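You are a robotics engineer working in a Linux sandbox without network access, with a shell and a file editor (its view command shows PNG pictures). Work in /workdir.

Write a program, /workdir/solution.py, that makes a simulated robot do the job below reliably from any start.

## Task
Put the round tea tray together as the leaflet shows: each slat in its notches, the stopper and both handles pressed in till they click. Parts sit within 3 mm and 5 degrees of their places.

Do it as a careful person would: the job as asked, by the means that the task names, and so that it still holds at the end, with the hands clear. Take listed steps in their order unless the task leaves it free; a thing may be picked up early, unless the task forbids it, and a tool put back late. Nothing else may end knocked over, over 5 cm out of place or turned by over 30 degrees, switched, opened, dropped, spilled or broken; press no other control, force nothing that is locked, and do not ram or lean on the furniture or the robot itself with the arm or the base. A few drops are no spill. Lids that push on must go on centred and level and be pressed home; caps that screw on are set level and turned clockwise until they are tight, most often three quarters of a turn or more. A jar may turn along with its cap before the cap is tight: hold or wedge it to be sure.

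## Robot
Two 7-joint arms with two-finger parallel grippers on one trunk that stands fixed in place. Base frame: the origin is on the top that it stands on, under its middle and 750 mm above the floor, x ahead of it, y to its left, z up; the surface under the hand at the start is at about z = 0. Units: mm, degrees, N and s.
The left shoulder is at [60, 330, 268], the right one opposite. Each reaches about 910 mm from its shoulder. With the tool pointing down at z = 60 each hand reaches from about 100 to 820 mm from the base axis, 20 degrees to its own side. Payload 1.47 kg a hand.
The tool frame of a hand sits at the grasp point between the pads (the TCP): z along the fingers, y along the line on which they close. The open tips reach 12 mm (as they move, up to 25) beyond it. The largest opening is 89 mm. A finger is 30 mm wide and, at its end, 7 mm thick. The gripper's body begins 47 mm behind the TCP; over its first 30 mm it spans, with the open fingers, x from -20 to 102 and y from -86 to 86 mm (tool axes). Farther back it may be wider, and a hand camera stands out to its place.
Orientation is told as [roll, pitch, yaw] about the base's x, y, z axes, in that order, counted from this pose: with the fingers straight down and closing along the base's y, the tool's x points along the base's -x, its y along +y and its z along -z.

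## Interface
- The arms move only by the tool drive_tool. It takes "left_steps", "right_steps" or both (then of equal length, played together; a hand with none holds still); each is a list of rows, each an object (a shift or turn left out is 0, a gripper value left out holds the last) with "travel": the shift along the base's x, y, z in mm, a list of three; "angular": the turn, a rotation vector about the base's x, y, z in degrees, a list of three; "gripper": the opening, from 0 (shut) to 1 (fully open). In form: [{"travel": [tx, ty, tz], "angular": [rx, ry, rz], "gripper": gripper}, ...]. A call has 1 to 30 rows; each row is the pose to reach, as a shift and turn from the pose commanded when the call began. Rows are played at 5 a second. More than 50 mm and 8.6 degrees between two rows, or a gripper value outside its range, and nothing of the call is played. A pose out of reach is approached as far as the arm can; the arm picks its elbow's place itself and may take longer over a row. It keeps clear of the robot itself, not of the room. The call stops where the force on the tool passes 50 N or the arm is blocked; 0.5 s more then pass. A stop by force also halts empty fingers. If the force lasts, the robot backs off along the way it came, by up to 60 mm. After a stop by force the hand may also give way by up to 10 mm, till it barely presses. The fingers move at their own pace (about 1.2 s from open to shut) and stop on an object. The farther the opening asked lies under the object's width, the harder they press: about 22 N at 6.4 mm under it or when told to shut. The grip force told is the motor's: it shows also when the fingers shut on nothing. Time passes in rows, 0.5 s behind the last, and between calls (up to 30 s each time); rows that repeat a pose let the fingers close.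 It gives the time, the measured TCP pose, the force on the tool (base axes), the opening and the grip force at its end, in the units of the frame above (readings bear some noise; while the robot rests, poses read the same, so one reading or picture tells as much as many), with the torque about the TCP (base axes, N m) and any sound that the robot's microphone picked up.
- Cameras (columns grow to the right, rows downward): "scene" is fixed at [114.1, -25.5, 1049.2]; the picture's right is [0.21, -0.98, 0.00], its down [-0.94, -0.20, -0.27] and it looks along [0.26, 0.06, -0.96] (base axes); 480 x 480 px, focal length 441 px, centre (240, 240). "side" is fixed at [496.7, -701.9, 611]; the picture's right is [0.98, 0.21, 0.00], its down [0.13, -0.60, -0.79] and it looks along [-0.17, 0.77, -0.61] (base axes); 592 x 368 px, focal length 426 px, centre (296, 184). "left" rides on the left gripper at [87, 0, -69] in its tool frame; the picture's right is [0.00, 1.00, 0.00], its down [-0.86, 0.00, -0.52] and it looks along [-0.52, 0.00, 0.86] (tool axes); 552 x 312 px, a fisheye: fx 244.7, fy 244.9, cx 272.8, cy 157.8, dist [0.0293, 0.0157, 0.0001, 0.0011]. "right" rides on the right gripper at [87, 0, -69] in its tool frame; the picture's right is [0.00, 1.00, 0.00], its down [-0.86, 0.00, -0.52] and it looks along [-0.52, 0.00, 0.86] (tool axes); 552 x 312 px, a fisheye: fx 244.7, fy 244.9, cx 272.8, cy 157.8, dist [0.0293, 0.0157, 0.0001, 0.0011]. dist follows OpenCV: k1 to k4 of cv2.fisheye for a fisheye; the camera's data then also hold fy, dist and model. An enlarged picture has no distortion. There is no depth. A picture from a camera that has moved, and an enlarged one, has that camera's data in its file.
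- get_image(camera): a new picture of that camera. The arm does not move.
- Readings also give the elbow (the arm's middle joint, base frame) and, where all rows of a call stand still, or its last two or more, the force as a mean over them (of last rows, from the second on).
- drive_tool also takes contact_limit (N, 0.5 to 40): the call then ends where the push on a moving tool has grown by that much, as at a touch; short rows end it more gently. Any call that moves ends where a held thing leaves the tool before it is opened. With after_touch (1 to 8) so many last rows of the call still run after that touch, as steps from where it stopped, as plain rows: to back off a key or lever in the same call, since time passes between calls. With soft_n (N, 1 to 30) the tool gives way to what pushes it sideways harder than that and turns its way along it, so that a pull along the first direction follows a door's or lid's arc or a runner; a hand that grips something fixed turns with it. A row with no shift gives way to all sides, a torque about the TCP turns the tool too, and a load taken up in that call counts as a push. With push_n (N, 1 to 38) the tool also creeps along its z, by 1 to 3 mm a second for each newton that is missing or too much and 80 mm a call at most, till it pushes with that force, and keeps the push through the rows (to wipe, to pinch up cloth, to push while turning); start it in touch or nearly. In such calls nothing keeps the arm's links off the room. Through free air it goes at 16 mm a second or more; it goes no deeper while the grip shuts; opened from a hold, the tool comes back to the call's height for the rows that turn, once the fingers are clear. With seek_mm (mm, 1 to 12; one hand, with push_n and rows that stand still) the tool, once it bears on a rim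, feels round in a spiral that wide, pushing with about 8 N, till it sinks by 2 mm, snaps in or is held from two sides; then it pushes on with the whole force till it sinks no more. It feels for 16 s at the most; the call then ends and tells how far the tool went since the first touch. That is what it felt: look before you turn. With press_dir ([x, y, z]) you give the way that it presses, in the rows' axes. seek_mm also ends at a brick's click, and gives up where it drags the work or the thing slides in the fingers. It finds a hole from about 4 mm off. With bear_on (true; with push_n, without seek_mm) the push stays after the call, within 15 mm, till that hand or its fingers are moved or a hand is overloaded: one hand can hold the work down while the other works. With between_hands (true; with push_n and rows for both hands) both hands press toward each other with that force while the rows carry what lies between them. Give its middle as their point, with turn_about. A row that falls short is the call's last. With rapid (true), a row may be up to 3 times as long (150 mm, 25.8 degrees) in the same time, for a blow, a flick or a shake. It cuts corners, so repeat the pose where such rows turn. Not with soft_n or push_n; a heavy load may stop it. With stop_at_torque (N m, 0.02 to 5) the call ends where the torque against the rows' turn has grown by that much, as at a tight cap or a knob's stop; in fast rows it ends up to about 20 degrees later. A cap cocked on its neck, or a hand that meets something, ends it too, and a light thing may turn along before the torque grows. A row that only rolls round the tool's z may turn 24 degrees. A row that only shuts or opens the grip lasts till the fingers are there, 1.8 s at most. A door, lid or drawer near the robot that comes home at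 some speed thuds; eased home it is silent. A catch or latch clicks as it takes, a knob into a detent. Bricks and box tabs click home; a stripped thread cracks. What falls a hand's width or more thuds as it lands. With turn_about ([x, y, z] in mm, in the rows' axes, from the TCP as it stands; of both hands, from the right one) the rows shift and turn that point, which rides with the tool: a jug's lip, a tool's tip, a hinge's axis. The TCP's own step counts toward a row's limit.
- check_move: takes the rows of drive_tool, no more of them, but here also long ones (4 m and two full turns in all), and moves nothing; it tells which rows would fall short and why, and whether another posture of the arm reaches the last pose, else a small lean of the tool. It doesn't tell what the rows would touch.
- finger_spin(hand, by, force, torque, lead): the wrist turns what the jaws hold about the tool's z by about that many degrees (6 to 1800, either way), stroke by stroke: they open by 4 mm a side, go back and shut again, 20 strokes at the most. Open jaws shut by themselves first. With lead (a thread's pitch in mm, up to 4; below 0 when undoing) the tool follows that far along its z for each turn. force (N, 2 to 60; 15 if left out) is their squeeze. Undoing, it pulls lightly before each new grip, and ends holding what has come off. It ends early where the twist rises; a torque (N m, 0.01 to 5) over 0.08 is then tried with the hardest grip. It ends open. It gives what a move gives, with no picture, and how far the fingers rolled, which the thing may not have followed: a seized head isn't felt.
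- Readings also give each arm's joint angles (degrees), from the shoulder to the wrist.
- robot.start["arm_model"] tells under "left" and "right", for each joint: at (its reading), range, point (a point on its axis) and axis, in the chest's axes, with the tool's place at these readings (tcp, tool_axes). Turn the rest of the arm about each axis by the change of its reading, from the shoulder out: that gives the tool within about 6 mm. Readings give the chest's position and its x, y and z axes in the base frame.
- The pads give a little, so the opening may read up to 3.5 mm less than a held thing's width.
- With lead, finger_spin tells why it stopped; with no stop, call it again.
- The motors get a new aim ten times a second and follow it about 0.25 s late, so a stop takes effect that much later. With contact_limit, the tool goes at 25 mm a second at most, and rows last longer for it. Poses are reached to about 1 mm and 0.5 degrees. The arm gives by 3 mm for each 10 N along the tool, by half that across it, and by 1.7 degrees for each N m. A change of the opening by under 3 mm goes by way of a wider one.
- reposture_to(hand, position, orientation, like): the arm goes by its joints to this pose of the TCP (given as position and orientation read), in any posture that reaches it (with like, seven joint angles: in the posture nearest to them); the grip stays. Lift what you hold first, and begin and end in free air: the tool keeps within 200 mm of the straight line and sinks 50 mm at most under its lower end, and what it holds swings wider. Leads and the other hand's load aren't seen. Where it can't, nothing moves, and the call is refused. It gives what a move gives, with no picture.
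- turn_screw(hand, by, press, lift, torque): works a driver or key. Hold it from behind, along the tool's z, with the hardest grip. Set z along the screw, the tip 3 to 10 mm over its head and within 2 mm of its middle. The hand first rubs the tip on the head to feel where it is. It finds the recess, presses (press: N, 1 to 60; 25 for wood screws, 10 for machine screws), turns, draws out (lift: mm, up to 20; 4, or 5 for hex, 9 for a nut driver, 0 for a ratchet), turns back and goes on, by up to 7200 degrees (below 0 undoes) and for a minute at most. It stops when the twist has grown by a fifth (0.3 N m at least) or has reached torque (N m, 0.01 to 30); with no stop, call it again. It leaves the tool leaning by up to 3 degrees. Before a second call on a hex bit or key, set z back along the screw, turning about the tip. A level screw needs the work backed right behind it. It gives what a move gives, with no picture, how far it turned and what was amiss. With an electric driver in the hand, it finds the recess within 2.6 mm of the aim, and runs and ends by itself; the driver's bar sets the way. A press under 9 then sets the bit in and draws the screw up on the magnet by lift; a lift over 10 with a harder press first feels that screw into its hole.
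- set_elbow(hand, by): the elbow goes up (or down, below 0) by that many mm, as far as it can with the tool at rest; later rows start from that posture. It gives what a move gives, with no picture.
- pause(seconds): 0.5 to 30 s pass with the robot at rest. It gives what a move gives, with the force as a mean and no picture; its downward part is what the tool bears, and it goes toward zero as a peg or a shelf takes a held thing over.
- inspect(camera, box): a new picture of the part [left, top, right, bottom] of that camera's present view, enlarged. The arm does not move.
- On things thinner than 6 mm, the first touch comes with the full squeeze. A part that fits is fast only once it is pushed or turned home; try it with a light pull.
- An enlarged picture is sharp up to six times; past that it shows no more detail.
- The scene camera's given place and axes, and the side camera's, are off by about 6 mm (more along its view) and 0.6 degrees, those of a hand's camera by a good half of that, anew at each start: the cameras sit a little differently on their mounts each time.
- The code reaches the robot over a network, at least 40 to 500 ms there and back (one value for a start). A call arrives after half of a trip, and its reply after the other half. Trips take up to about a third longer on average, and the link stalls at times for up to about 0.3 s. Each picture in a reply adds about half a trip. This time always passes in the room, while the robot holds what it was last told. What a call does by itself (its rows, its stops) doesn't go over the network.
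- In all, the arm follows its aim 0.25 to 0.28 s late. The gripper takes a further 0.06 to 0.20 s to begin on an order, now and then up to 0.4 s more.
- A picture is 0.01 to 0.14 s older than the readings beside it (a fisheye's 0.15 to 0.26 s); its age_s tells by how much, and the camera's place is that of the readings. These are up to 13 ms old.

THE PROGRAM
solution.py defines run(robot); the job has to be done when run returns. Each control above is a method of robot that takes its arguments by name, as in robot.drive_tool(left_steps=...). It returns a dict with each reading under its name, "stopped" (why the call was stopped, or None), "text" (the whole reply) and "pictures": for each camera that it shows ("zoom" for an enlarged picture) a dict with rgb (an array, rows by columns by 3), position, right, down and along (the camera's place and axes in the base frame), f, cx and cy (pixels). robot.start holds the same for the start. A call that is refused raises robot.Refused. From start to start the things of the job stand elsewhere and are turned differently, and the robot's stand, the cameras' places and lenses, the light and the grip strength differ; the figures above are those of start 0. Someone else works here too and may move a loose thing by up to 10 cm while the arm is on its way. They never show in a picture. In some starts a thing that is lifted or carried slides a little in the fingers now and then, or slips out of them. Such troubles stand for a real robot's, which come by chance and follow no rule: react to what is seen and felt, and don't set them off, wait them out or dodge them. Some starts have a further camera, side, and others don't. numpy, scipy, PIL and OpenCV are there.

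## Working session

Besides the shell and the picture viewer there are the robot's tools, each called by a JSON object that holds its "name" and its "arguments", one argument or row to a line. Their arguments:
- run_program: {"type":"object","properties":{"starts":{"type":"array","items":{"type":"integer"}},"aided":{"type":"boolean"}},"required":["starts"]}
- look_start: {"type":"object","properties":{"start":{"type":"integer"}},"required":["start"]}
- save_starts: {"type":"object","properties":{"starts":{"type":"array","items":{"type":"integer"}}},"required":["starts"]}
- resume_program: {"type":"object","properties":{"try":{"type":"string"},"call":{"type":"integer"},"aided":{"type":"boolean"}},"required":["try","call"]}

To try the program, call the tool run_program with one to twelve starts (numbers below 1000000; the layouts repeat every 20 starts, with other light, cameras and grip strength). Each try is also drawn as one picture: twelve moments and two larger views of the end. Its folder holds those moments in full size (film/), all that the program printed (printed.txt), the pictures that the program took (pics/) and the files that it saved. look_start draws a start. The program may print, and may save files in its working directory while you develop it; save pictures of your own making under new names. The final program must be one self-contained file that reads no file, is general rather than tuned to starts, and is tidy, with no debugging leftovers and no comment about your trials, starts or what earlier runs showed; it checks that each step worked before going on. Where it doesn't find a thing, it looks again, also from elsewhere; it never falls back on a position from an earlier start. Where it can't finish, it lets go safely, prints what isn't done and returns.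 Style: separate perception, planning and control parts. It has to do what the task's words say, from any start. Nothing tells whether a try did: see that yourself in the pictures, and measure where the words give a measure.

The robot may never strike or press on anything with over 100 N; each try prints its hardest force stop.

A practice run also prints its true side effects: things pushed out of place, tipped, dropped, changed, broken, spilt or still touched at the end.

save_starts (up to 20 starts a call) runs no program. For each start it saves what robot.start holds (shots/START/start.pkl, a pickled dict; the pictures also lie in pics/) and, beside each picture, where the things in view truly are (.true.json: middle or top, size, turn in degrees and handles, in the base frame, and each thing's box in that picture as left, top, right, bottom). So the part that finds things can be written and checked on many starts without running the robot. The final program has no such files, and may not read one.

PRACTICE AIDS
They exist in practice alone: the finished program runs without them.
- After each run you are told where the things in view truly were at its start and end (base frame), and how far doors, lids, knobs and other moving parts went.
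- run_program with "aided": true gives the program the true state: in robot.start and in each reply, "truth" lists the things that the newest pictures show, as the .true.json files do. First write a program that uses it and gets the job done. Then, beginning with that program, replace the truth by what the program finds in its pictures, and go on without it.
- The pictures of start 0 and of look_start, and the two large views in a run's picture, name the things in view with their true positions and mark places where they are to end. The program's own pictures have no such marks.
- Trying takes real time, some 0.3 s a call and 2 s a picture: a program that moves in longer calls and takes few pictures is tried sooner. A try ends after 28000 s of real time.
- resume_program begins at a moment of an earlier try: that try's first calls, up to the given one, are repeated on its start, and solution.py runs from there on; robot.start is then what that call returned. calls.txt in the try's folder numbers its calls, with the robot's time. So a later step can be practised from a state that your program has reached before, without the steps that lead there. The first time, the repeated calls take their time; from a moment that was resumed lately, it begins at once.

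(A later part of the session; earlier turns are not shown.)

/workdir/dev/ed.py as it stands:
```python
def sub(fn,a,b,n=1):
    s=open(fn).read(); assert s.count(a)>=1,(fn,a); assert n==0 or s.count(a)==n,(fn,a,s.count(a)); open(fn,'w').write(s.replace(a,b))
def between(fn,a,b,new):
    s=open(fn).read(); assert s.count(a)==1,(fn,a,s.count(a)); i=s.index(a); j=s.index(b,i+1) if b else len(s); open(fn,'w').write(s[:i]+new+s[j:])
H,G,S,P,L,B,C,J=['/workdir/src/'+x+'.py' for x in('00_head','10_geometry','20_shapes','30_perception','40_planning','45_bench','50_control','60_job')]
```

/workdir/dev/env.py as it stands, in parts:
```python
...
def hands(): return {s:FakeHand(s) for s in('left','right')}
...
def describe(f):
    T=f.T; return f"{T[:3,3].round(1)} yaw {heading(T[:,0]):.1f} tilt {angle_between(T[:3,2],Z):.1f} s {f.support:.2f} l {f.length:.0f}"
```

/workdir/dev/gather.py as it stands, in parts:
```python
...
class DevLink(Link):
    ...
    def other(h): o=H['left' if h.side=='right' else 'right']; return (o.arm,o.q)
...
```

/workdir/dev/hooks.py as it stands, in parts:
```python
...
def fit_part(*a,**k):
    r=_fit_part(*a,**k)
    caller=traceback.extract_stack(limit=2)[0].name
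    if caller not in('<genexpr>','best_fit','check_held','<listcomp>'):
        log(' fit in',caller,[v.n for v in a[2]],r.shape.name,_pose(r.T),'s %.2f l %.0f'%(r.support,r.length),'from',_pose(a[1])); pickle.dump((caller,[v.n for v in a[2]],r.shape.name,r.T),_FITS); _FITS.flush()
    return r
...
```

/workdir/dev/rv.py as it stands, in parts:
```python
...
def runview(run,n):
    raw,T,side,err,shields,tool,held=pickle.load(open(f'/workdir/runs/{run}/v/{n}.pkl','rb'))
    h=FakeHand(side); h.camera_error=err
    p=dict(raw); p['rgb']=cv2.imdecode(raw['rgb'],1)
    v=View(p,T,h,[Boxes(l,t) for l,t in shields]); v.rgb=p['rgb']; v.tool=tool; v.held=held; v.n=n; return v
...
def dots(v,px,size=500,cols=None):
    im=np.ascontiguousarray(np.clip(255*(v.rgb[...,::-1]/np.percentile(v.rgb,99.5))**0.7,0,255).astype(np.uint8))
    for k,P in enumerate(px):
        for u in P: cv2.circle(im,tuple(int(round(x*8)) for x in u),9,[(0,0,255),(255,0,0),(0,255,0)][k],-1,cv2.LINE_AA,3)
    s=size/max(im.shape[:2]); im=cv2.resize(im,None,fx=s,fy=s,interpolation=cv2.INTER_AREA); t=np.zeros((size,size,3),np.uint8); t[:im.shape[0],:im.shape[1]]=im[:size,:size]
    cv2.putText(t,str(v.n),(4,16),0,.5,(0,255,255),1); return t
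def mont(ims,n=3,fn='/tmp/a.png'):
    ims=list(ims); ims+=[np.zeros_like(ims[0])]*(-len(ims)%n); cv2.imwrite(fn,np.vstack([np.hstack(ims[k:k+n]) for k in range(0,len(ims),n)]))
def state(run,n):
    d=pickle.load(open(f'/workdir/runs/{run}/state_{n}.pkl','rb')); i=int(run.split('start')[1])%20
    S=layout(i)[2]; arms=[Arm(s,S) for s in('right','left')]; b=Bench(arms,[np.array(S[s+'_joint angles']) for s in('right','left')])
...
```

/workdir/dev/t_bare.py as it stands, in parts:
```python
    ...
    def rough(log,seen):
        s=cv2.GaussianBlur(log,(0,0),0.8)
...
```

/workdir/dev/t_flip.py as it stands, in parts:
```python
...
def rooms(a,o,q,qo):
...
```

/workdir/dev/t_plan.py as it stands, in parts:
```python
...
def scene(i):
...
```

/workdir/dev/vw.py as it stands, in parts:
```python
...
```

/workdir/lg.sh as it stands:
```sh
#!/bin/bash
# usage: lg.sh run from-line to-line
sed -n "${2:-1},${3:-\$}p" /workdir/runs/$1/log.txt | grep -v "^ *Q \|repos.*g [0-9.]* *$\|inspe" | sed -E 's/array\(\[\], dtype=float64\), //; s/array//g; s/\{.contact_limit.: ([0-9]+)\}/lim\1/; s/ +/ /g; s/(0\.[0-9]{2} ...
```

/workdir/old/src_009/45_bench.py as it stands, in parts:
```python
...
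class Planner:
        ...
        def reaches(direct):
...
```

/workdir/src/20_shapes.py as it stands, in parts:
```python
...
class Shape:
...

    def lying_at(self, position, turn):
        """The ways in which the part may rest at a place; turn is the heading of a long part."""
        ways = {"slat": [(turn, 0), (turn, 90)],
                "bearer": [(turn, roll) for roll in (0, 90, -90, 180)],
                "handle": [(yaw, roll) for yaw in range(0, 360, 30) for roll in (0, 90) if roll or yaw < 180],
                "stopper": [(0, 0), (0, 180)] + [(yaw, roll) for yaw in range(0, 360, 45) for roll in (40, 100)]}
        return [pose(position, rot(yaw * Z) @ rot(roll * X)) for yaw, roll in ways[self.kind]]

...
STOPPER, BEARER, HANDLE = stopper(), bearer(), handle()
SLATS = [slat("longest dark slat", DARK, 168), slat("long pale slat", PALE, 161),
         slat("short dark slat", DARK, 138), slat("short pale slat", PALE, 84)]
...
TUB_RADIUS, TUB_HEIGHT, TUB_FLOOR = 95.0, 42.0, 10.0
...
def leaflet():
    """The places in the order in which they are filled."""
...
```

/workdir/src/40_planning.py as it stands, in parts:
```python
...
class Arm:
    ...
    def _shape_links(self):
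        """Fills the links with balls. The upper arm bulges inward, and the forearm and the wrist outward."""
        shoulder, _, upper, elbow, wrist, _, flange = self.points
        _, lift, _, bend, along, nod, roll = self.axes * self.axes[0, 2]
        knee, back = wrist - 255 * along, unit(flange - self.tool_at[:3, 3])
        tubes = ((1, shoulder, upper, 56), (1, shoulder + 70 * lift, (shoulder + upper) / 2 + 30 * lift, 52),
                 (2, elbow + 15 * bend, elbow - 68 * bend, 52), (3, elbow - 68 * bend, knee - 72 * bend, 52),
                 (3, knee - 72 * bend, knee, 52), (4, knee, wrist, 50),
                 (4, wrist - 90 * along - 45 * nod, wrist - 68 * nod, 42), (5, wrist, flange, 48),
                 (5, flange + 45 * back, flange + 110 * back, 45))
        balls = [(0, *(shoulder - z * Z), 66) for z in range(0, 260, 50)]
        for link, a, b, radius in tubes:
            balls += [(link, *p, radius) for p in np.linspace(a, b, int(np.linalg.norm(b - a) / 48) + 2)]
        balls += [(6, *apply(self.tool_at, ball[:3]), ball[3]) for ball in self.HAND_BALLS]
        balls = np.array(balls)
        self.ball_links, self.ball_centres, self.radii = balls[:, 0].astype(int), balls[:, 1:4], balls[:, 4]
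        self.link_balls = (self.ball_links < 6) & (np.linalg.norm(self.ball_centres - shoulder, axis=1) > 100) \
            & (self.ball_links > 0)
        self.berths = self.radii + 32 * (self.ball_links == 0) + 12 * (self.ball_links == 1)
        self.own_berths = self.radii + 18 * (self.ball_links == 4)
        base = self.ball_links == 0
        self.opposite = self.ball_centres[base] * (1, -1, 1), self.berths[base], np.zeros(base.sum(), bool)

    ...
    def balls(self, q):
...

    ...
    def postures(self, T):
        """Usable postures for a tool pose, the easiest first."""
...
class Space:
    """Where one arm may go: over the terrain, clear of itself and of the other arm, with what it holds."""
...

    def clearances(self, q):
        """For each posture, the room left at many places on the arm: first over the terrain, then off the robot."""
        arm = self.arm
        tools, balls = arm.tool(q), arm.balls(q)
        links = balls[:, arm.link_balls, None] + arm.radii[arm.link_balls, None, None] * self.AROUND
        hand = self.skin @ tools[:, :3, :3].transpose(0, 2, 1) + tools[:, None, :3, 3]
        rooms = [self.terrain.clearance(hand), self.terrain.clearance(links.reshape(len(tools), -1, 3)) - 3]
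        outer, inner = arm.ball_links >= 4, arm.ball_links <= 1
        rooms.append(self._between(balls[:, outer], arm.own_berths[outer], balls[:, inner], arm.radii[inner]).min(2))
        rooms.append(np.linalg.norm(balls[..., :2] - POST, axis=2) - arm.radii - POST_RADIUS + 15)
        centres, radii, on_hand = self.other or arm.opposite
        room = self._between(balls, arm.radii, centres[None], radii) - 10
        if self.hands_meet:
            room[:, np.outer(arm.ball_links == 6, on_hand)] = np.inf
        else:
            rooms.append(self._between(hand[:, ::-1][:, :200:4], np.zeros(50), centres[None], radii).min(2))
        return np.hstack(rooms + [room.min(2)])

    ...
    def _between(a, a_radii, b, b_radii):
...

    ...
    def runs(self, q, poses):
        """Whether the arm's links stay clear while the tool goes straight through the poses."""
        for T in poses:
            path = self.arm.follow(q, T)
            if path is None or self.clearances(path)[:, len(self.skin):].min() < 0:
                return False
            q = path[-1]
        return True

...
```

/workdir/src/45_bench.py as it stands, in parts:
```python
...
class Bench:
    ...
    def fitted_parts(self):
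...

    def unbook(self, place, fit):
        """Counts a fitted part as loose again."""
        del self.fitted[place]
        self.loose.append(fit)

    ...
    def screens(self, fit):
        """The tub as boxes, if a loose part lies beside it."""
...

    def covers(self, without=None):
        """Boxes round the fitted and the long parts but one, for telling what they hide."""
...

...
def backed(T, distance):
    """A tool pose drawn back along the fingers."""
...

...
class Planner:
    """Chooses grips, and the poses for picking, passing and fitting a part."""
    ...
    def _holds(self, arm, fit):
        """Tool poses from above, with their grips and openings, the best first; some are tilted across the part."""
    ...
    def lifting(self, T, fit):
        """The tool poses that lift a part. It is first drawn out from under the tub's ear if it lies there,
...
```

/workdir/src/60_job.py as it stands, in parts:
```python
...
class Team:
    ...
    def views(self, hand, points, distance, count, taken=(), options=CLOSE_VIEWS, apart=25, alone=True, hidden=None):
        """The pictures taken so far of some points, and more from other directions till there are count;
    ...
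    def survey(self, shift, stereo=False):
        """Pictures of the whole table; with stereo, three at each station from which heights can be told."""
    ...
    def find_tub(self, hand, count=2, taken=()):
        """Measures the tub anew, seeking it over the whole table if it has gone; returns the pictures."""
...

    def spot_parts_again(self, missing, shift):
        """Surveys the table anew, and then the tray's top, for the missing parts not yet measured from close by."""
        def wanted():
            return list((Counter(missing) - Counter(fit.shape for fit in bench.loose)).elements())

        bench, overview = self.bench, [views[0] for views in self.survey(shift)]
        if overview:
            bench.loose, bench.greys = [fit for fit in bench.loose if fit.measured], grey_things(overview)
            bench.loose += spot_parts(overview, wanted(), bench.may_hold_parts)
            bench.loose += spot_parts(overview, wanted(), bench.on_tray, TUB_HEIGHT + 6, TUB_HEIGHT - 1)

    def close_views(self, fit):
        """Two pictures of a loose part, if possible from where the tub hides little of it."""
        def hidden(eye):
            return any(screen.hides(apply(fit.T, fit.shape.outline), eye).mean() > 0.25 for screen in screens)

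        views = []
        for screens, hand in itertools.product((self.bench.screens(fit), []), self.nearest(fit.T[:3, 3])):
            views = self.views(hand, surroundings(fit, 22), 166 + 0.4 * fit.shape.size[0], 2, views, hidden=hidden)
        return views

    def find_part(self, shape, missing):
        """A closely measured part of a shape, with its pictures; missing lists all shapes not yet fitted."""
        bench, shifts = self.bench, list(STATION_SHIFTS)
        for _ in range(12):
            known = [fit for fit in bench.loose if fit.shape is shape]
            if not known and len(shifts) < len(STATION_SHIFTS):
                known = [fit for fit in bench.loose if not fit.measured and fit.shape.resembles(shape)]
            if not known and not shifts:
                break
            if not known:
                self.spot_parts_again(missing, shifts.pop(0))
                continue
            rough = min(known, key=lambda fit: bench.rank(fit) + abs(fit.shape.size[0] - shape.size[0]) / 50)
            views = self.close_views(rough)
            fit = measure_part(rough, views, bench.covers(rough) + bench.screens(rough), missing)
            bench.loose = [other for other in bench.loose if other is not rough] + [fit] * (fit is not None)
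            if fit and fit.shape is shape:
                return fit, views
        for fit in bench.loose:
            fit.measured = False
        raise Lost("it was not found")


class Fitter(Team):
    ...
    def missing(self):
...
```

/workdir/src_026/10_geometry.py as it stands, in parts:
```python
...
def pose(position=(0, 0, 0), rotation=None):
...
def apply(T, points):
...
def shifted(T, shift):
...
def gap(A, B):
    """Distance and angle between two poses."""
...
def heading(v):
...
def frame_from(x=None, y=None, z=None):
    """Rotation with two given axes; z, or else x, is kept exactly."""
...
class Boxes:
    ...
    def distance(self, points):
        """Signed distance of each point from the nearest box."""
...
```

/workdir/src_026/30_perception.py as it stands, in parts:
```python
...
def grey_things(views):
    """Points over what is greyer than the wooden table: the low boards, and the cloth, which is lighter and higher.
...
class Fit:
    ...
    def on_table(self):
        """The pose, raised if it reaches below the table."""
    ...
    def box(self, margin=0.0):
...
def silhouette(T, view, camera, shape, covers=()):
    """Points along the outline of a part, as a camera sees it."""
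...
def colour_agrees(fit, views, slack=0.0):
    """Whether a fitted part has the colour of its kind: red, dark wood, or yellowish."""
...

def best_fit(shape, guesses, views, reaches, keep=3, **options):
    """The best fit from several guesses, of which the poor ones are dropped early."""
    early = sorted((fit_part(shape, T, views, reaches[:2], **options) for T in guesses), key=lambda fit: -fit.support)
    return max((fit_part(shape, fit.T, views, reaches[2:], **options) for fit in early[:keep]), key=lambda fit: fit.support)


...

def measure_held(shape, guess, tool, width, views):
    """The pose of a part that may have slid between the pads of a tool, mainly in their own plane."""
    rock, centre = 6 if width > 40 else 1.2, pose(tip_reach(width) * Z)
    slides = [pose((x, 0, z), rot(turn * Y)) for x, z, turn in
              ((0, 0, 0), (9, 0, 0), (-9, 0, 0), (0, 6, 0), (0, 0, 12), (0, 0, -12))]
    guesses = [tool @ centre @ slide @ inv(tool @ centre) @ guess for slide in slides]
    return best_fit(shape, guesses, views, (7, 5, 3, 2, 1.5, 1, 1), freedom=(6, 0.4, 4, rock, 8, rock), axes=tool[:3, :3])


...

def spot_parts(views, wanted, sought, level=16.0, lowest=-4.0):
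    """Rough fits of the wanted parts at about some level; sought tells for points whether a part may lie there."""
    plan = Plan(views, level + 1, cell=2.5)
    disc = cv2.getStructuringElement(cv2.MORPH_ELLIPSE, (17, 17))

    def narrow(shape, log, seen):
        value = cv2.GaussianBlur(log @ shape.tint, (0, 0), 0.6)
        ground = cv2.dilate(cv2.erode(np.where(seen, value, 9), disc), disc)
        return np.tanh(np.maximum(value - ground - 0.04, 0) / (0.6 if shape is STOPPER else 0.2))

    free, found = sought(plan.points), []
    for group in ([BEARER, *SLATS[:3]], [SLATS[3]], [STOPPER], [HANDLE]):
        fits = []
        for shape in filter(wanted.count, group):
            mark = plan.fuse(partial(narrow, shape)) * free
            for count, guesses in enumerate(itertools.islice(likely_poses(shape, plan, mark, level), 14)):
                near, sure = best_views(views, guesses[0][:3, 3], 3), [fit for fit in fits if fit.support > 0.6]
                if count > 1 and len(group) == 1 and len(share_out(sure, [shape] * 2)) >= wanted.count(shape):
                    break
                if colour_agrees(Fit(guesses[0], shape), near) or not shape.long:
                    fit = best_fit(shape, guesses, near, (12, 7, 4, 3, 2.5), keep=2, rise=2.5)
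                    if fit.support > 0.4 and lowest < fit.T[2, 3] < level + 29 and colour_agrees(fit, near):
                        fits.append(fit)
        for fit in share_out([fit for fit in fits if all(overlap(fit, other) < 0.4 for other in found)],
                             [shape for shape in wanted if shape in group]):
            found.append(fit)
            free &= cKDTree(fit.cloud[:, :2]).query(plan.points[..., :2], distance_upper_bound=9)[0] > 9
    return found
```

```bash
cd /workdir/dev; cat > q_tmp.py <<'EOF'
from t_plan import *
np.set_printoptions(precision=1,suppress=True,linewidth=200)
b,arms=scene(0); f=[f for f in b.loose if f.shape is HANDLE and f.T[0,3]<250][0]
for p in leaflet()[:-1]: b.fitted[p]=p.T
b.loose=[f]; P=Planner(b,f); arm=arms[0]
for T,grip,o in P._holds(arm,f):
    if abs(grip.cost-2.25)>.01 or o<grip.width+8.9 or gap(T,f.T@grip.T)[1]>1: continue
    sp=Space(arm,P.air,o); hover=backed(T,max((64-apply(T,sp.skin)[:,2].min())/-T[2,2],45))
    for q in arm.postures(hover):
        c=sp.clearances(q)[0]; n=len(sp.skin)+arm.link_balls.sum()*len(sp.AROUND)
        print(T[:3,2],q,'terr %.0f robot %.0f idx %d'%(c[:n].min(),c[n:].min(),c[n:].argmin()),sp.runs(q,[T]),sp.runs(q,[T,shifted(T,64*Z)]),sp.runs(q,[T,*P.lifting(T,f)]))
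print(arm.ball_links[arm.ball_links>=4])
EOF
python q_tmp.py
```

```text
[-0.2  0.5 -0.9] [-26.7 -34.    0.  171.4  19.8  68.7  28.6] terr 8 robot 18 idx 0 False False False
[-0.2  0.5 -0.9] [-49.2 -36.4  25.  170.3  31.8  74.5  17.5] terr 8 robot 20 idx 0 False False False
[-0.2  0.5 -0.9] [ -5.3 -37.1 -25.  172.1   5.8  65.8  40.7] terr 8 robot 18 idx 0 False False False
[-0.2  0.5 -0.9] [-73.  -47.9  50.  168.3  44.8  86.6   4.1] terr 8 robot 14 idx 7 False False False
[-0.2  0.5 -0.9] [ 14.3 -47.2 -50.  171.8 -13.3  66.9  56.9] terr 8 robot 18 idx 0 False False False
[ 0.2 -0.5 -0.9] [106.3 -66.9 -50.  175.2 -53.3  99.1 -10.8] terr 8 robot 13 idx 0 False False False
[-0.2  0.5 -0.9] [-24.  -38.    0.  173.8  20.9  69.5  31. ] terr 8 robot 15 idx 0 False False False
[-0.2  0.5 -0.9] [-46.  -40.5  25.  172.5  33.9  76.2  19.2] terr 8 robot 17 idx 0 False False False
[-0.2  0.5 -0.9] [ -3.5 -41.2 -25.  174.5   5.6  66.3  44. ] terr 8 robot 14 idx 0 False False False
[-0.2  0.5 -0.9] [-69.7 -52.8  50.  170.3  47.2  89.9   5.2] terr -440 robot 5 idx 7 False False False
[-0.2  0.5 -0.9] [ 15.1 -51.5 -50.  174.2 -14.7  67.7  60.8] terr 8 robot 15 idx 0 False False False
[ 0.2 -0.5 -0.9] [101.8 -72.  -50.  176.9 -55.6 102.8 -14.2] terr 8 robot 11 idx 0 False False False
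[-0.2  0.5 -0.9] [  -3.5  -41.2  -25.   174.5    5.6   66.3 -136. ] terr 8 robot 14 idx 0 False False False
[-0.2  0.5 -0.9] [  15.1  -51.4  -50.   174.1  -14.7   67.7 -119.2] terr 8 robot 15 idx 0 False False False
[-0.2  0.5 -0.9] [ -24.   -37.9    0.   173.8   20.9   69.5 -149. ] terr 8 robot 15 idx 0 False False False
[-0.2  0.5 -0.9] [  -5.3  -37.   -25.   172.1    5.9   65.7 -139.3] terr 8 robot 18 idx 0 False False False
[-0.2  0.5 -0.9] [  14.3  -47.1  -50.   171.8  -13.2   66.8 -123.1] terr 8 robot 18 idx 0 False False False
[-0.2  0.5 -0.9] [ -26.7  -34.     0.   171.4   19.8   68.7 -151.4] terr 8 robot 18 idx 0 False False False
[4 4 4 4 4 4 4 4 4 4 5 5 5 5 5 5 5 6 6 6 6 6]
```

```bash
cd /workdir/dev; cat > e_tmp.py <<'EOF'
from ed import *
sub(L,'''        self.own_berths = self.radii + 18 * (self.ball_links == 4)
''','')
sub(L,'''    def clearances(self, q):
        """For each posture, the room left at many places on the arm: first over the terrain, then off the robot."""
''','''    def clearances(self, q, wrist_berth=18):
        """For each posture, the room left at many places on the arm: first over the terrain, then off the robot.
        Only in straight moves does the robot let its wrist come close to its shoulder."""
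''')
sub(L,'''        outer, inner = arm.ball_links >= 4, arm.ball_links <= 1
        rooms.append(self._between(balls[:, outer], arm.own_berths[outer], balls[:, inner], arm.radii[inner]).min(2))
''','''        outer, inner, berths = arm.ball_links >= 4, arm.ball_links <= 1, arm.radii + wrist_berth * (arm.ball_links == 4)
        rooms.append(self._between(balls[:, outer], berths[outer], balls[:, inner], berths[inner]).min(2))
''')
sub(L,'self.clearances(path)[:, len(self.skin):]','self.clearances(path, 0)[:, len(self.skin):]')
EOF
python e_tmp.py; (python t_plan.py 0 1 2 3 4 5 6 7 8 9 > /tmp/p1.txt 2>&1 &) ; python t_plan.py 10 11 12 13 14 15 16 17 18 19 > /tmp/p2.txt 2>&1; sleep 15; cat /tmp/p1.txt /tmp/p2.txt | awk '{print $1, $4, "...", $(NF-2), $(NF-1)}'; cd ..; ./lg.sh 026_start503 585 700 | grep -v "^== \(find\|recov\|exam\)" | cut -c1-170 | head -70
```

```text
0 0.0 ... 0.0 2.2
1 far0.5>1.0@132 ... 3.1 0.0
2 0.6 ... 0.0>0.3@147 7.0MOVE
3 3.4 ... 0.0 0.0
4 0.0 ... 3.1 0.0
5 1.0>0.0@220 ... 0.8>0.3@151 2.2
6 0.0 ... 0.0 5.6
7 0.0 ... far1.0>0.3@151 0.0
8 1.0>0.0@170 ... 0.0 5.2MOVE
9 0.6 ... 0.0 0.0
10 2.2 ... 0.0 0.0
11 2.6MOVE ... 0.6 2.5
12 2.2 ... 1.0>0.3@147 4.6rn
13 0.0 ... 0.0 0.0
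14 2.0 ... 1.0>0.3@191 0.0
15 0.0 ... 0.0 5.2MOVE
16 0.0 ... 0.0 4.2MOVE
17 0.6 ... 0.8>0.3@151 0.6
18 0.0 ... 0.0 7.2
19 0.6 ... 2.2>0.0@136 0.6
 fit in grasp [360] short pale slat [403.6 295.8 16.8] yaw 178.6 pitch -0.5 roll -0.5 s 0.85 l 391 from [403.4 295.4 16.8] yaw 178.5 pitch -0.2 roll -0.5
 fit in grasp [354, 356, 360] short pale slat [403.3 295.7 16.5] yaw 178.6 pitch -0.4 roll -0.4 s 0.81 l 405 from [403.4 295.4 16.8] yaw 178.5 pitch -0.2 roll -0.5
 #361 l (5, [0.1, 0.6, -33.8]) lim5 -> [402.6, 294.7, 54.8] F [0.0, -0.1, -0.2] o 22.0 
 #362 l (11, [0.1, 0.1, -14.]) lim3 -> [403.4, 295.9, 42.4] F [-0.2, -0.4, 0.3] o 22.0 
 #363 l (2, 0.0) -> [403.3, 295.9, 42.4] F [-0.4, -0.3, 0.6] o 13.1 
 #364 l (8, [0., 0., 9.]) lim8 -> [403.8, 295.0, 50.7] F [-0.6, 0.0, -0.5] o 13.1 
 #365 l (7, [0., 0., 45.4]) lim8 -> [403.9, 295.3, 96.0] F [-0.1, 0.3, -0.7] o 12.4 
== line_up left short pale slat[-69. 0. 35.]
 #366 repos l -> [187.4, 2.9, 96.9] F [-0.3, 0.7, -0.2] o 0.1 stopped : the held thing left the tool {'stopped (left hand)': 'the held thing left the tool; the commanded 
 TEXT stopped (left hand): the held thing left the tool; the commanded pose is now the measured one
 #367 l (2, 0.0) -> [187.7, 3.0, 96.9] F [0.1, 0.8, 0.4] o 0.1 
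 SETBACK line_up Dropped it slipped out of the fingers
== survey
 spot_parts [370, 372, 374, 377, 379, 381] short pale slat [305.1 -256.1 18.7] yaw 156.8 pitch -3.8 roll -0.3 s 0.43 l 418
 spot_parts [370, 372, 374, 377, 379, 381] handle [306.9 -255.4 21.4] yaw 54.8 pitch -2.8 roll 1.9 s 0.42 l 216
 m_part [384, 386] None
== survey
 spot_parts [388, 390, 392, 395, 397, 399] handle [317. -271.9 28.] yaw 3.0 pitch 0.5 roll -0.4 s 0.68 l 254
 spot_parts [388, 390, 392, 395, 397, 399] handle [298.3 -241. 31.5] yaw 1.5 pitch 0.3 roll -0.1 s 0.68 l 278
 spot_parts [388, 390, 392, 395, 397, 399] short pale slat [274.7 -38.7 47.9] yaw 85.4 pitch 7.9 roll 89.9 s 0.62 l 476
 m_part [402, 404] short pale slat [275.5 -28.9 41.5] yaw 87.6 pitch 0.3 roll 91.2 s 0.72 l 313
== pick short pale slat[275.5 -28.9 41.5] short pale slat[-69. 0. 35.]
 #405 r (2, 0.26) -> [279.6, -38.3, 156.0] F [-0.9, -0.3, 0.5] o 24.2 
 #407 check r (3, [6., -22.2, -38.7]) -> [268.1, 30.2, 108.4] F [-0.3, 0.2, -0.4] o 24.2 {'every row is in reach': ''}
== grasp right T [273.7 7.5 69.7] yaw 88.3 pitch -29.7 roll 171.4 grip (14, 2.875, [36.6, 28.2, 0.]) short pale slat[275.5 -28.9 41.5]
 fit in grasp [408] short pale slat [271.5 -25. 41.7] yaw 89.0 pitch -0.0 roll 91.3 s 0.42 l 268 from [275.5 -28.9 41.5] yaw 87.6 pitch 0.3 roll 91.2
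 SETBACK grasp Setback it has moved
 SETBACK pick Setback it has moved
 m_part [410, 412] short pale slat [275.3 -27.8 41.2] yaw 87.8 pitch -0.2 roll 92.3 s 0.65 l 332
== pick short pale slat[275.3 -27.8 41.2] short pale slat[-69. 0. 35.]
 #413 r (2, 0.22) -> [280.3, -28.4, 150.1] F [0.8, -0.4, -0.6] o 19.8 
 REFUSED reposture_to reposture_to was refused: it found no way there; nothing moved right [264. -86. 108.] [6. -43. 50. 172. 87. 39. -102.] [0.1, -44.7, -0.1, 135.6, 0.0
 #414 r (2, 0.22) -> [280.3, -28.4, 150.1] F [0.5, -0.5, -0.4] o 19.8 
 REFUSED reposture_to reposture_to was refused: it found no way there; nothing moved right [264. -86. 108.] [6. -43. 50. 172. 87. 39. 78.] [0.1, -44.7, -0.1, 135.6, 0.0, 
 #415 r (2, 0.23) -> [280.3, -28.4, 150.1] F [1.2, 0.2, 0.6] o 19.8 
 #417 check r (3, [11.8, -11.7, -41.8]) -> [256.3, -50.3, 109.0] F [-0.2, 0.0, -1.0] o 19.8 {'every row is in reach': ''}
== grasp right T [268. -62.3 67.4] yaw 88.4 pitch -15.2 roll 164.4 grip (14, 1.1875, [-34.6, 26.9, 0.]) short pale slat[275.3 -27.8 41.2]
 fit in grasp [418] short pale slat [270.8 -34.2 40.8] yaw 87.3 pitch -0.4 roll 92.0 s 0.36 l 352 from [275.3 -27.8 41.2] yaw 87.8 pitch -0.2 roll 92.3
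 SETBACK grasp Setback it has moved
 SETBACK pick Setback it has moved
 m_part [420, 422] short pale slat [274.3 -26.8 37.7] yaw 87.8 pitch -0.4 roll 91.1 s 0.69 l 162
== pick short pale slat[274.3 -26.8 37.7] short pale slat[-69. 0. 35.]
== drag short pale slat[274.3 -26.8 37.7]
== slide short pale slat[274.3 -26.8 37.7]
 #423 r (2, 0.0) -> [279.9, -27.7, 149.4] F [0.0, 0.2, 1.0] o 0.0 
 #425 r (3, [0., 0., -10.]) lim3 -> [275.1, 7.4, 77.9] F [0.8, -0.4, 0.0] o 0.0 
 #426 r (14, [0., 0., -15.]) lim3 -> [276.3, 7.0, 66.3] F [0.0, 0.2, -0.1] o 0.0 row 12 : TOUCH 
 #427 r (12, [18., -0.7, -0.]) {'push_n': 4} -> [293.5, 7.0, 66.4] F [-1.2, 0.8, 4.0] o 0.0 
 #428 r (5, [0., 0., 50.]) -> [295.0, 6.2, 114.8] F [-0.6, 0.2, -0.4] o 0.0 
 SETBACK pick Setback it lay too close to something to be gripped
 m_part [430, 432] short pale slat [277.6 -36.1 38.2] yaw 88.4 pitch 2.3 roll -1.2 s 0.61 l 264
== pick short pale slat[277.6 -36.1 38.2] short pale slat[-69. 0. 35.]
== drag short pale slat[277.6 -36.1 38.2]
== slide short pale slat[277.6 -36.1 38.2]
```

```bash
cd /workdir; python dev/vw.py /tmp/a.png 420 026_start503:402,404,408,410,412,392
```

```text
(no output)
```

View /tmp/a.png

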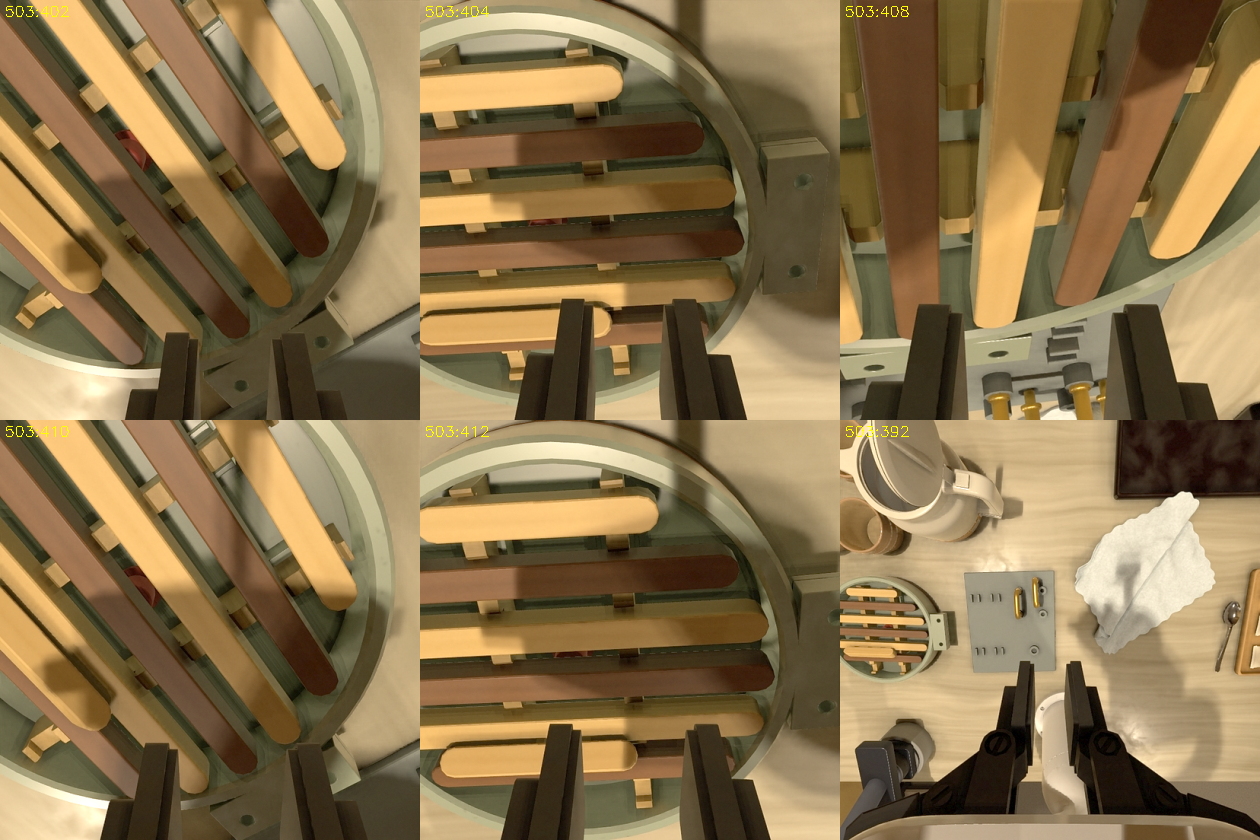

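```bash
cd /workdir/dev; cat > e_tmp.py <<'EOF'
from ed import *
between(P,'def best_fit(','def measure_held(','''def best_fit(shape, guesses, views, reaches, keep=3, solids=(), **options):
    """The best fit from several guesses, of which the poor ones are dropped early. It must not reach into solids."""
    def attempt(T, rounds):
        fit = fit_part(shape, T, views, rounds, **options)
        fit.support *= all(np.mean(solid.distance(apply(fit.T, shape.outline)) < -1.5) < 0.1 for solid in solids)
        return fit

    early = sorted((attempt(T, reaches[:2]) for T in guesses), key=lambda fit: -fit.support)
    return max((attempt(fit.T, reaches[2:]) for fit in early[:keep]), key=lambda fit: fit.support)


def measure_part(rough, views, covers, shapes, solids=()):
    """A loose part's pose from close pictures, or None. Each way in which it may lie is tried, and for a long part
    each long one among the shapes, laid from either end. If it was taken for the first shape, that has the doubt."""
    fits = []
    for shape in filter(rough.shape.resembles, dict.fromkeys(shapes)):
        excess = (shape.size[0] - rough.shape.size[0]) / 2
        guesses = [rough.T] * (shape is rough.shape)
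        for x in (excess, -excess) if abs(excess) > 2 else (0,):
            guesses += shape.lying_at(apply(rough.T, x * X), heading(rough.T[:, 0]))
        keep = 5 if shape is rough.shape else 2
        fit = best_fit(shape, guesses, views, (9, 5, 3, 2, 2, 2), keep, solids, rise=8, covers=covers)
        if fit.support > 0.45 and colour_agrees(fit, views, 0.07 * (fit.support > 0.65)):
            fits.append(fit)
    fit = max(fits, key=lambda fit: fit.support + 0.05 * (fit.shape is rough.shape is shapes[0]), default=None)
    if fit:
        fit.measured, fit.T = True, fit.on_table()
        if fit.shape is STOPPER:
            fit.T = pose(fit.T[:3, 3], frame_from(x=Z + 0.2 * X, z=fit.T[:3, 2]))
    return fit


''')
sub(P,'def spot_parts(views, wanted, sought, level=16.0, lowest=-4.0):','def spot_parts(views, wanted, sought, solids=(), level=16.0):')
sub(P,'''                    fit = best_fit(shape, guesses, near, (12, 7, 4, 3, 2.5), keep=2, rise=2.5)
                    if fit.support > 0.4 and lowest < fit.T[2, 3] < level + 29 and colour_agrees(fit, near):''','''                    fit = best_fit(shape, guesses, near, (12, 7, 4, 3, 2.5), 2, solids, rise=2.5)
                    if fit.support > 0.4 and -20 < fit.T[2, 3] - level < 29 and colour_agrees(fit, near):''')
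sub(S,'''    def lying_at(self''','''    def coloured_like(self, other):
        return min(self.shade[1], other.shade[1]) - max(self.shade[0], other.shade[0]) > 0.1

    def lying_at(self''')
sub(B,'''    def unbook(self''','''    def solids(self):
        return [fit.box() for fit in self.fitted_parts()]

    def unbook(self''')
between(J,'    def spot_parts_again(','    def close_views(','''    def spot_parts_again(self, missing, shift):
        """Looks on top of the tray for the first of the missing parts, and surveys the table anew for all
        that were not yet measured from close by."""
        bench, shape = self.bench, missing[0]
        close = self.find_tub(self.hands[0], 3) if bench.fitted else []
        overview = [views[0] for views in self.survey(shift)]
        if overview:
            bench.loose, bench.greys = [fit for fit in bench.loose if fit.measured], grey_things(overview)
            wanted = list((Counter(missing) - Counter(fit.shape for fit in bench.loose)).elements())
            bench.loose += spot_parts(overview, wanted, bench.may_hold_parts, bench.solids())
        for view in close:
            view.shields += [fit.box() for fit in bench.fitted_parts() if fit.shape.coloured_like(shape)]
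        if close:
            bench.loose += spot_parts(close, [shape], bench.on_tray, bench.solids(), level=TUB_HEIGHT + 7)

''')
sub(J,'''bench.covers(rough) + bench.screens(rough), missing)''','''bench.covers(rough) + bench.screens(rough), missing, bench.solids())''')
EOF
python e_tmp.py; sed -i "s/'<genexpr>','best_fit'/'<genexpr>','attempt','best_fit'/" hooks.py; cat > q_tmp.py <<'EOF'
from rv import *
import glob
np.set_printoptions(precision=1,suppress=True,linewidth=200)
run='026_start503'; st=max(n for n in (int(f.split('_')[-1][:-4]) for f in glob.glob(f'../runs/{run}/state_*')) if n<366)
b,arms=state(run,st); shape=SLATS[3]; print(len(b.fitted),b.tub[:3,3])
ims=[]
for ns in ([402,404,412],[410,412],[420,422,430],[388,390,392,395,397,399]):
    V=[runview(run,n) for n in ns]
    for v in V: v.shields+=[f.box() for f in b.fitted_parts() if f.shape.coloured_like(shape)]
    t=time.time(); R=spot_parts(V,[shape],b.on_tray,b.solids(),level=49); print(ns,[describe(f) for f in R],'%.1fs'%(time.time()-t))
    for r in R:
        W=[runview(run,n) for n in (410,412)]
        f=measure_part(r,W,b.covers(),[shape,HANDLE],b.solids()); print('   ',f and describe(f))
        if f: ims+=[dots(v,[silhouette(f.T,v,v.T,shape)[1]],420) for v in W]
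mont(ims[:6])
EOF
python q_tmp.py
```

```text
9 [251.2   0.    0.2]
[402, 404, 412] ['[219.7  16.   51.2] yaw 84.1 tilt 88.7 s 0.51 l 259'] 0.8s
    [218.7  16.4  49.9] yaw 85.3 tilt 89.1 s 0.48 l 324
[410, 412] ['[218.8  16.5  50.1] yaw 85.1 tilt 88.8 s 0.46 l 326'] 0.7s
    [218.7  16.4  49.9] yaw 85.3 tilt 88.5 s 0.49 l 328
[420, 422, 430] [] 0.6s
[388, 390, 392, 395, 397, 399] [] 0.4s
```

View /tmp/a.png

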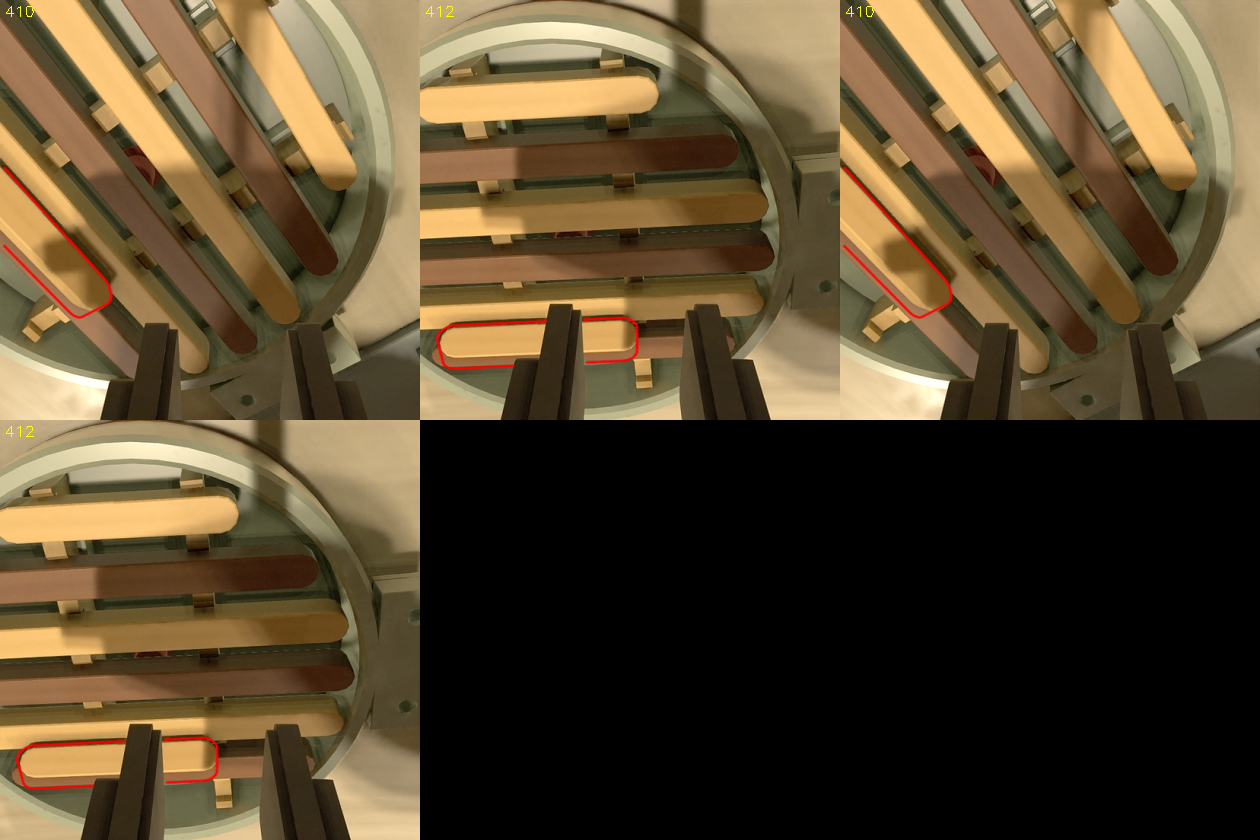

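```bash
cd /workdir && ls && wc -l src/* && cat b.sh && cat dev/hooks.py && ls runs | tail -20
```

```text
__pycache__
b.sh
build.sh
build_x.sh
dev
f.sh
fits.pkl
lg.sh
log.txt
mont.py
old
pics
runs
shots
solution.py
src
src_023
src_026
start0
truths.py
    21 src/00_head.py
   140 src/10_geometry.py
   224 src/20_shapes.py
   512 src/30_perception.py
   306 src/40_planning.py
   340 src/45_bench.py
   208 src/50_control.py
   587 src/60_job.py
  2338 total
#!/bin/bash
cd /workdir; ./build.sh src/00_head.py src/10_geometry.py src/20_shapes.py src/30_perception.py src/40_planning.py src/45_bench.py src/50_control.py src/60_job.py "$@"
import time, pickle, traceback, os
_T0=time.time(); _LOG=open('log.txt','w'); _N=[0]; _VIEWS=[]; _CALLS=[0]
np.set_printoptions(precision=2,suppress=True,linewidth=200)
def log(*a): print(*a,file=_LOG,flush=True)
def _pose(T): return f"{T[:3,3].round(1)} yaw {heading(T[:,0]):.1f} pitch {np.degrees(np.arcsin(T[2,0])):.1f} roll {np.degrees(np.arctan2(T[2,1],T[2,2])):.1f}"
_call=Link.call
_CPU=[0]
def _logged(self,name,**k):
    _c0=self.readings['clock']; _q0=self.readings.get(str(k.get('hand'))+'_joint angles'); _cpu=time.process_time()-_CPU[0]; _CPU[0]=time.process_time()
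    try: r=_call(self,name,**k)
    except Setback as e: log('   REFUSED',name,e,k.get('hand'),np.round(k.get('position',0)),np.round(k.get('like',0)),self.readings['left_joint angles'],self.readings['right_joint angles']); raise
    _CALLS[0]+=1
    s=k.get('hand') or k.get('camera') or ('left' if 'left_steps' in k else 'right'); R=self.readings
    opts={a:b for a,b in k.items() if a not in('left_steps','right_steps','hand','position','orientation','like','camera','press_dir')}
    rows=k.get(s+'_steps'); extra={a:b for a,b in r.items() if not a.startswith(('left','right','chest','stopped in')) and 'times; it' not in a and a not in('pictures','text','truth','clock','stopped')}
    log(f"  #{_CALLS[0]} t={R['clock']:.0f} {name[:5]} {s[0]}",(len(rows),np.round(rows[-1].get('travel',()),1),rows[0].get('gripper','')) if rows else '',opts or '',*(('->',R[s+'_position'],'F',R[s+'_wrist_force'],*(('T',R[s+'_wrist_torque']) if rows and len(rows) in(8,9) and not opts else ()),'o',R[s+'_opening'],'g',R[s+'_gripper_force']) if name!='inspect' else ()),(r.get('stopped') or '').replace('the force on the tool changed by as much as was asked','TOUCH').split('; the commanded')[0].replace('stopped in ','').replace(f'({s} hand)',''),extra or '')
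    if name=='reposture_to':
        dq=np.abs(np.array(R[s+'_joint angles'])-k['like']).max(); took=R['clock']-_c0
        log('      Q',s[0],np.round(_q0).astype(int),np.round(k['like']).astype(int),'dev %.0f'%dq,np.round(R[s+'_joint angles']).astype(int) if dq>8 else '','took %.1f cpu %.1f'%(took,_cpu),'other',np.round(R[('left' if s=='right' else 'right')+'_joint angles']).astype(int))
    if r.get('stopped') and 'as much as was asked' not in r['stopped']: log('      TEXT',' | '.join(l for l in r['text'].split('\n') if not l.startswith(('left_','right_','chest','clock')))[:500])
    return r
Link.call=_logged
_vinit=View.__init__
def _vi(self,picture,T,hand,shields):
    _vinit(self,picture,T,hand,shields); self.rgb=picture['rgb']; self.n=_CALLS[0]
    self.raw=dict(f=picture['f'],cx=picture['cx'],cy=picture['cy'],rgb=cv2.imencode('.png',picture['rgb'])[1])
    os.makedirs('v',exist_ok=True)
    pickle.dump((self.raw,T,hand.side,hand.camera_error,[(s.limits,s.T) for s in shields],hand.T,hand.held and (hand.held.shape.name,hand.held.T,hand.held.width)),open(f'v/{self.n}.pkl','wb'))
View.__init__=_vi
def _fitlog(name):
    f=globals()[name]
    def g(*a,**k):
        t=time.process_time(); r=f(*a,**k)
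        views=[v for x in list(a)+list(k.values()) if isinstance(x,list) for v in x if isinstance(v,View)]
        for x in (r if isinstance(r,list) else [r]):
            log(f' {name}',[v.n for v in views],*((x.shape.name if x.shape else '',_pose(x.T),'s %.2f l %.0f'%(x.support,x.length)) if isinstance(x,Fit) else (x if x is None else _pose(x),)),'%.1fs'%(time.process_time()-t))
            if isinstance(x,Fit) and name!='spot_parts': pickle.dump((name,[v.n for v in views],x.shape and x.shape.name,x.T),_FITS); _FITS.flush()
        return r
    globals()[name]=g
_FITS=open('fits.pkl','wb')
for _n in('measure_tub','measure_part','measure_held','check_held','measure_fitted','spot_parts','spot_tub'): _fitlog(_n)
_fit_part=fit_part
def fit_part(*a,**k):
    r=_fit_part(*a,**k)
    caller=traceback.extract_stack(limit=2)[0].name
    if caller not in('<genexpr>','attempt','best_fit','check_held','<listcomp>'):
        log(' fit in',caller,[v.n for v in a[2]],r.shape.name,_pose(r.T),'s %.2f l %.0f'%(r.support,r.length),'from',_pose(a[1])); pickle.dump((caller,[v.n for v in a[2]],r.shape.name,r.T),_FITS); _FITS.flush()
    return r
def _wrap(cls,name):
    f=getattr(cls,name)
    def g(self,*a,**k):
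        d=[x.side if isinstance(x,Hand) else x.shape.name+str(x.T[:3,3].round(1)) if isinstance(x,(Place,Fit)) else f'T {_pose(x.T)} grip {x.grip and (x.grip.width,x.grip.cost,x.grip.T[:3,3].round(1))}' if isinstance(x,Reach) else _pose(x) if isinstance(x,np.ndarray) and x.shape==(4,4) else '' for x in a]
        log(f'== {name}',*d,f'[real {time.time()-_T0:.0f} cpu {time.process_time():.0f}]')
        if name=='fill': pickle.dump(dict(bench={a:b for a,b in vars(self.bench).items() if a in('tall','margin','tub','side')},loose=[(x.shape.name,x.T,x.support) for x in self.bench.loose],fitted=[T for T in self.bench.fitted.values()],cam=[h.camera_error for h in self.hands]),open(f'state_{_CALLS[0]}.pkl','wb'))
        try: r=f(self,*a,**k)
        except Setback as e: log('   SETBACK',name,type(e).__name__,e); raise
        if name=='examine': log('   held',_pose(a[0].held.T),a[0].held.width)
        return r
    setattr(cls,name,g)
for _n in('prepare','calibrate','find_tub','find_part','pick','grasp','examine','pass_over','line_up','insert','confirm','recover','fill','press_home','drag','work_free','put_down','review','true_up','slide','survey','finish'):
    if hasattr(Fitter,_n): _wrap(Fitter,_n)
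_run=run
def run(robot):
    try: _run(robot)
    except Exception: log(traceback.format_exc()); print(traceback.format_exc()[-600:])
    print('leant:',open('log.txt').read().count('TEXT the'),end=' ')
    print('calls',_CALLS[0],'real %.0f cpu %.0f'%(time.time()-_T0,time.process_time()))
023_start415
023_start416
023_start417
023_start418
023_start419
024_start412
025_start412
026_start500
026_start501
026_start502
026_start503
026_start504
026_start505
026_start507
026_start508
026_start512
026_start514
026_start517
026_start519
027_start508
```

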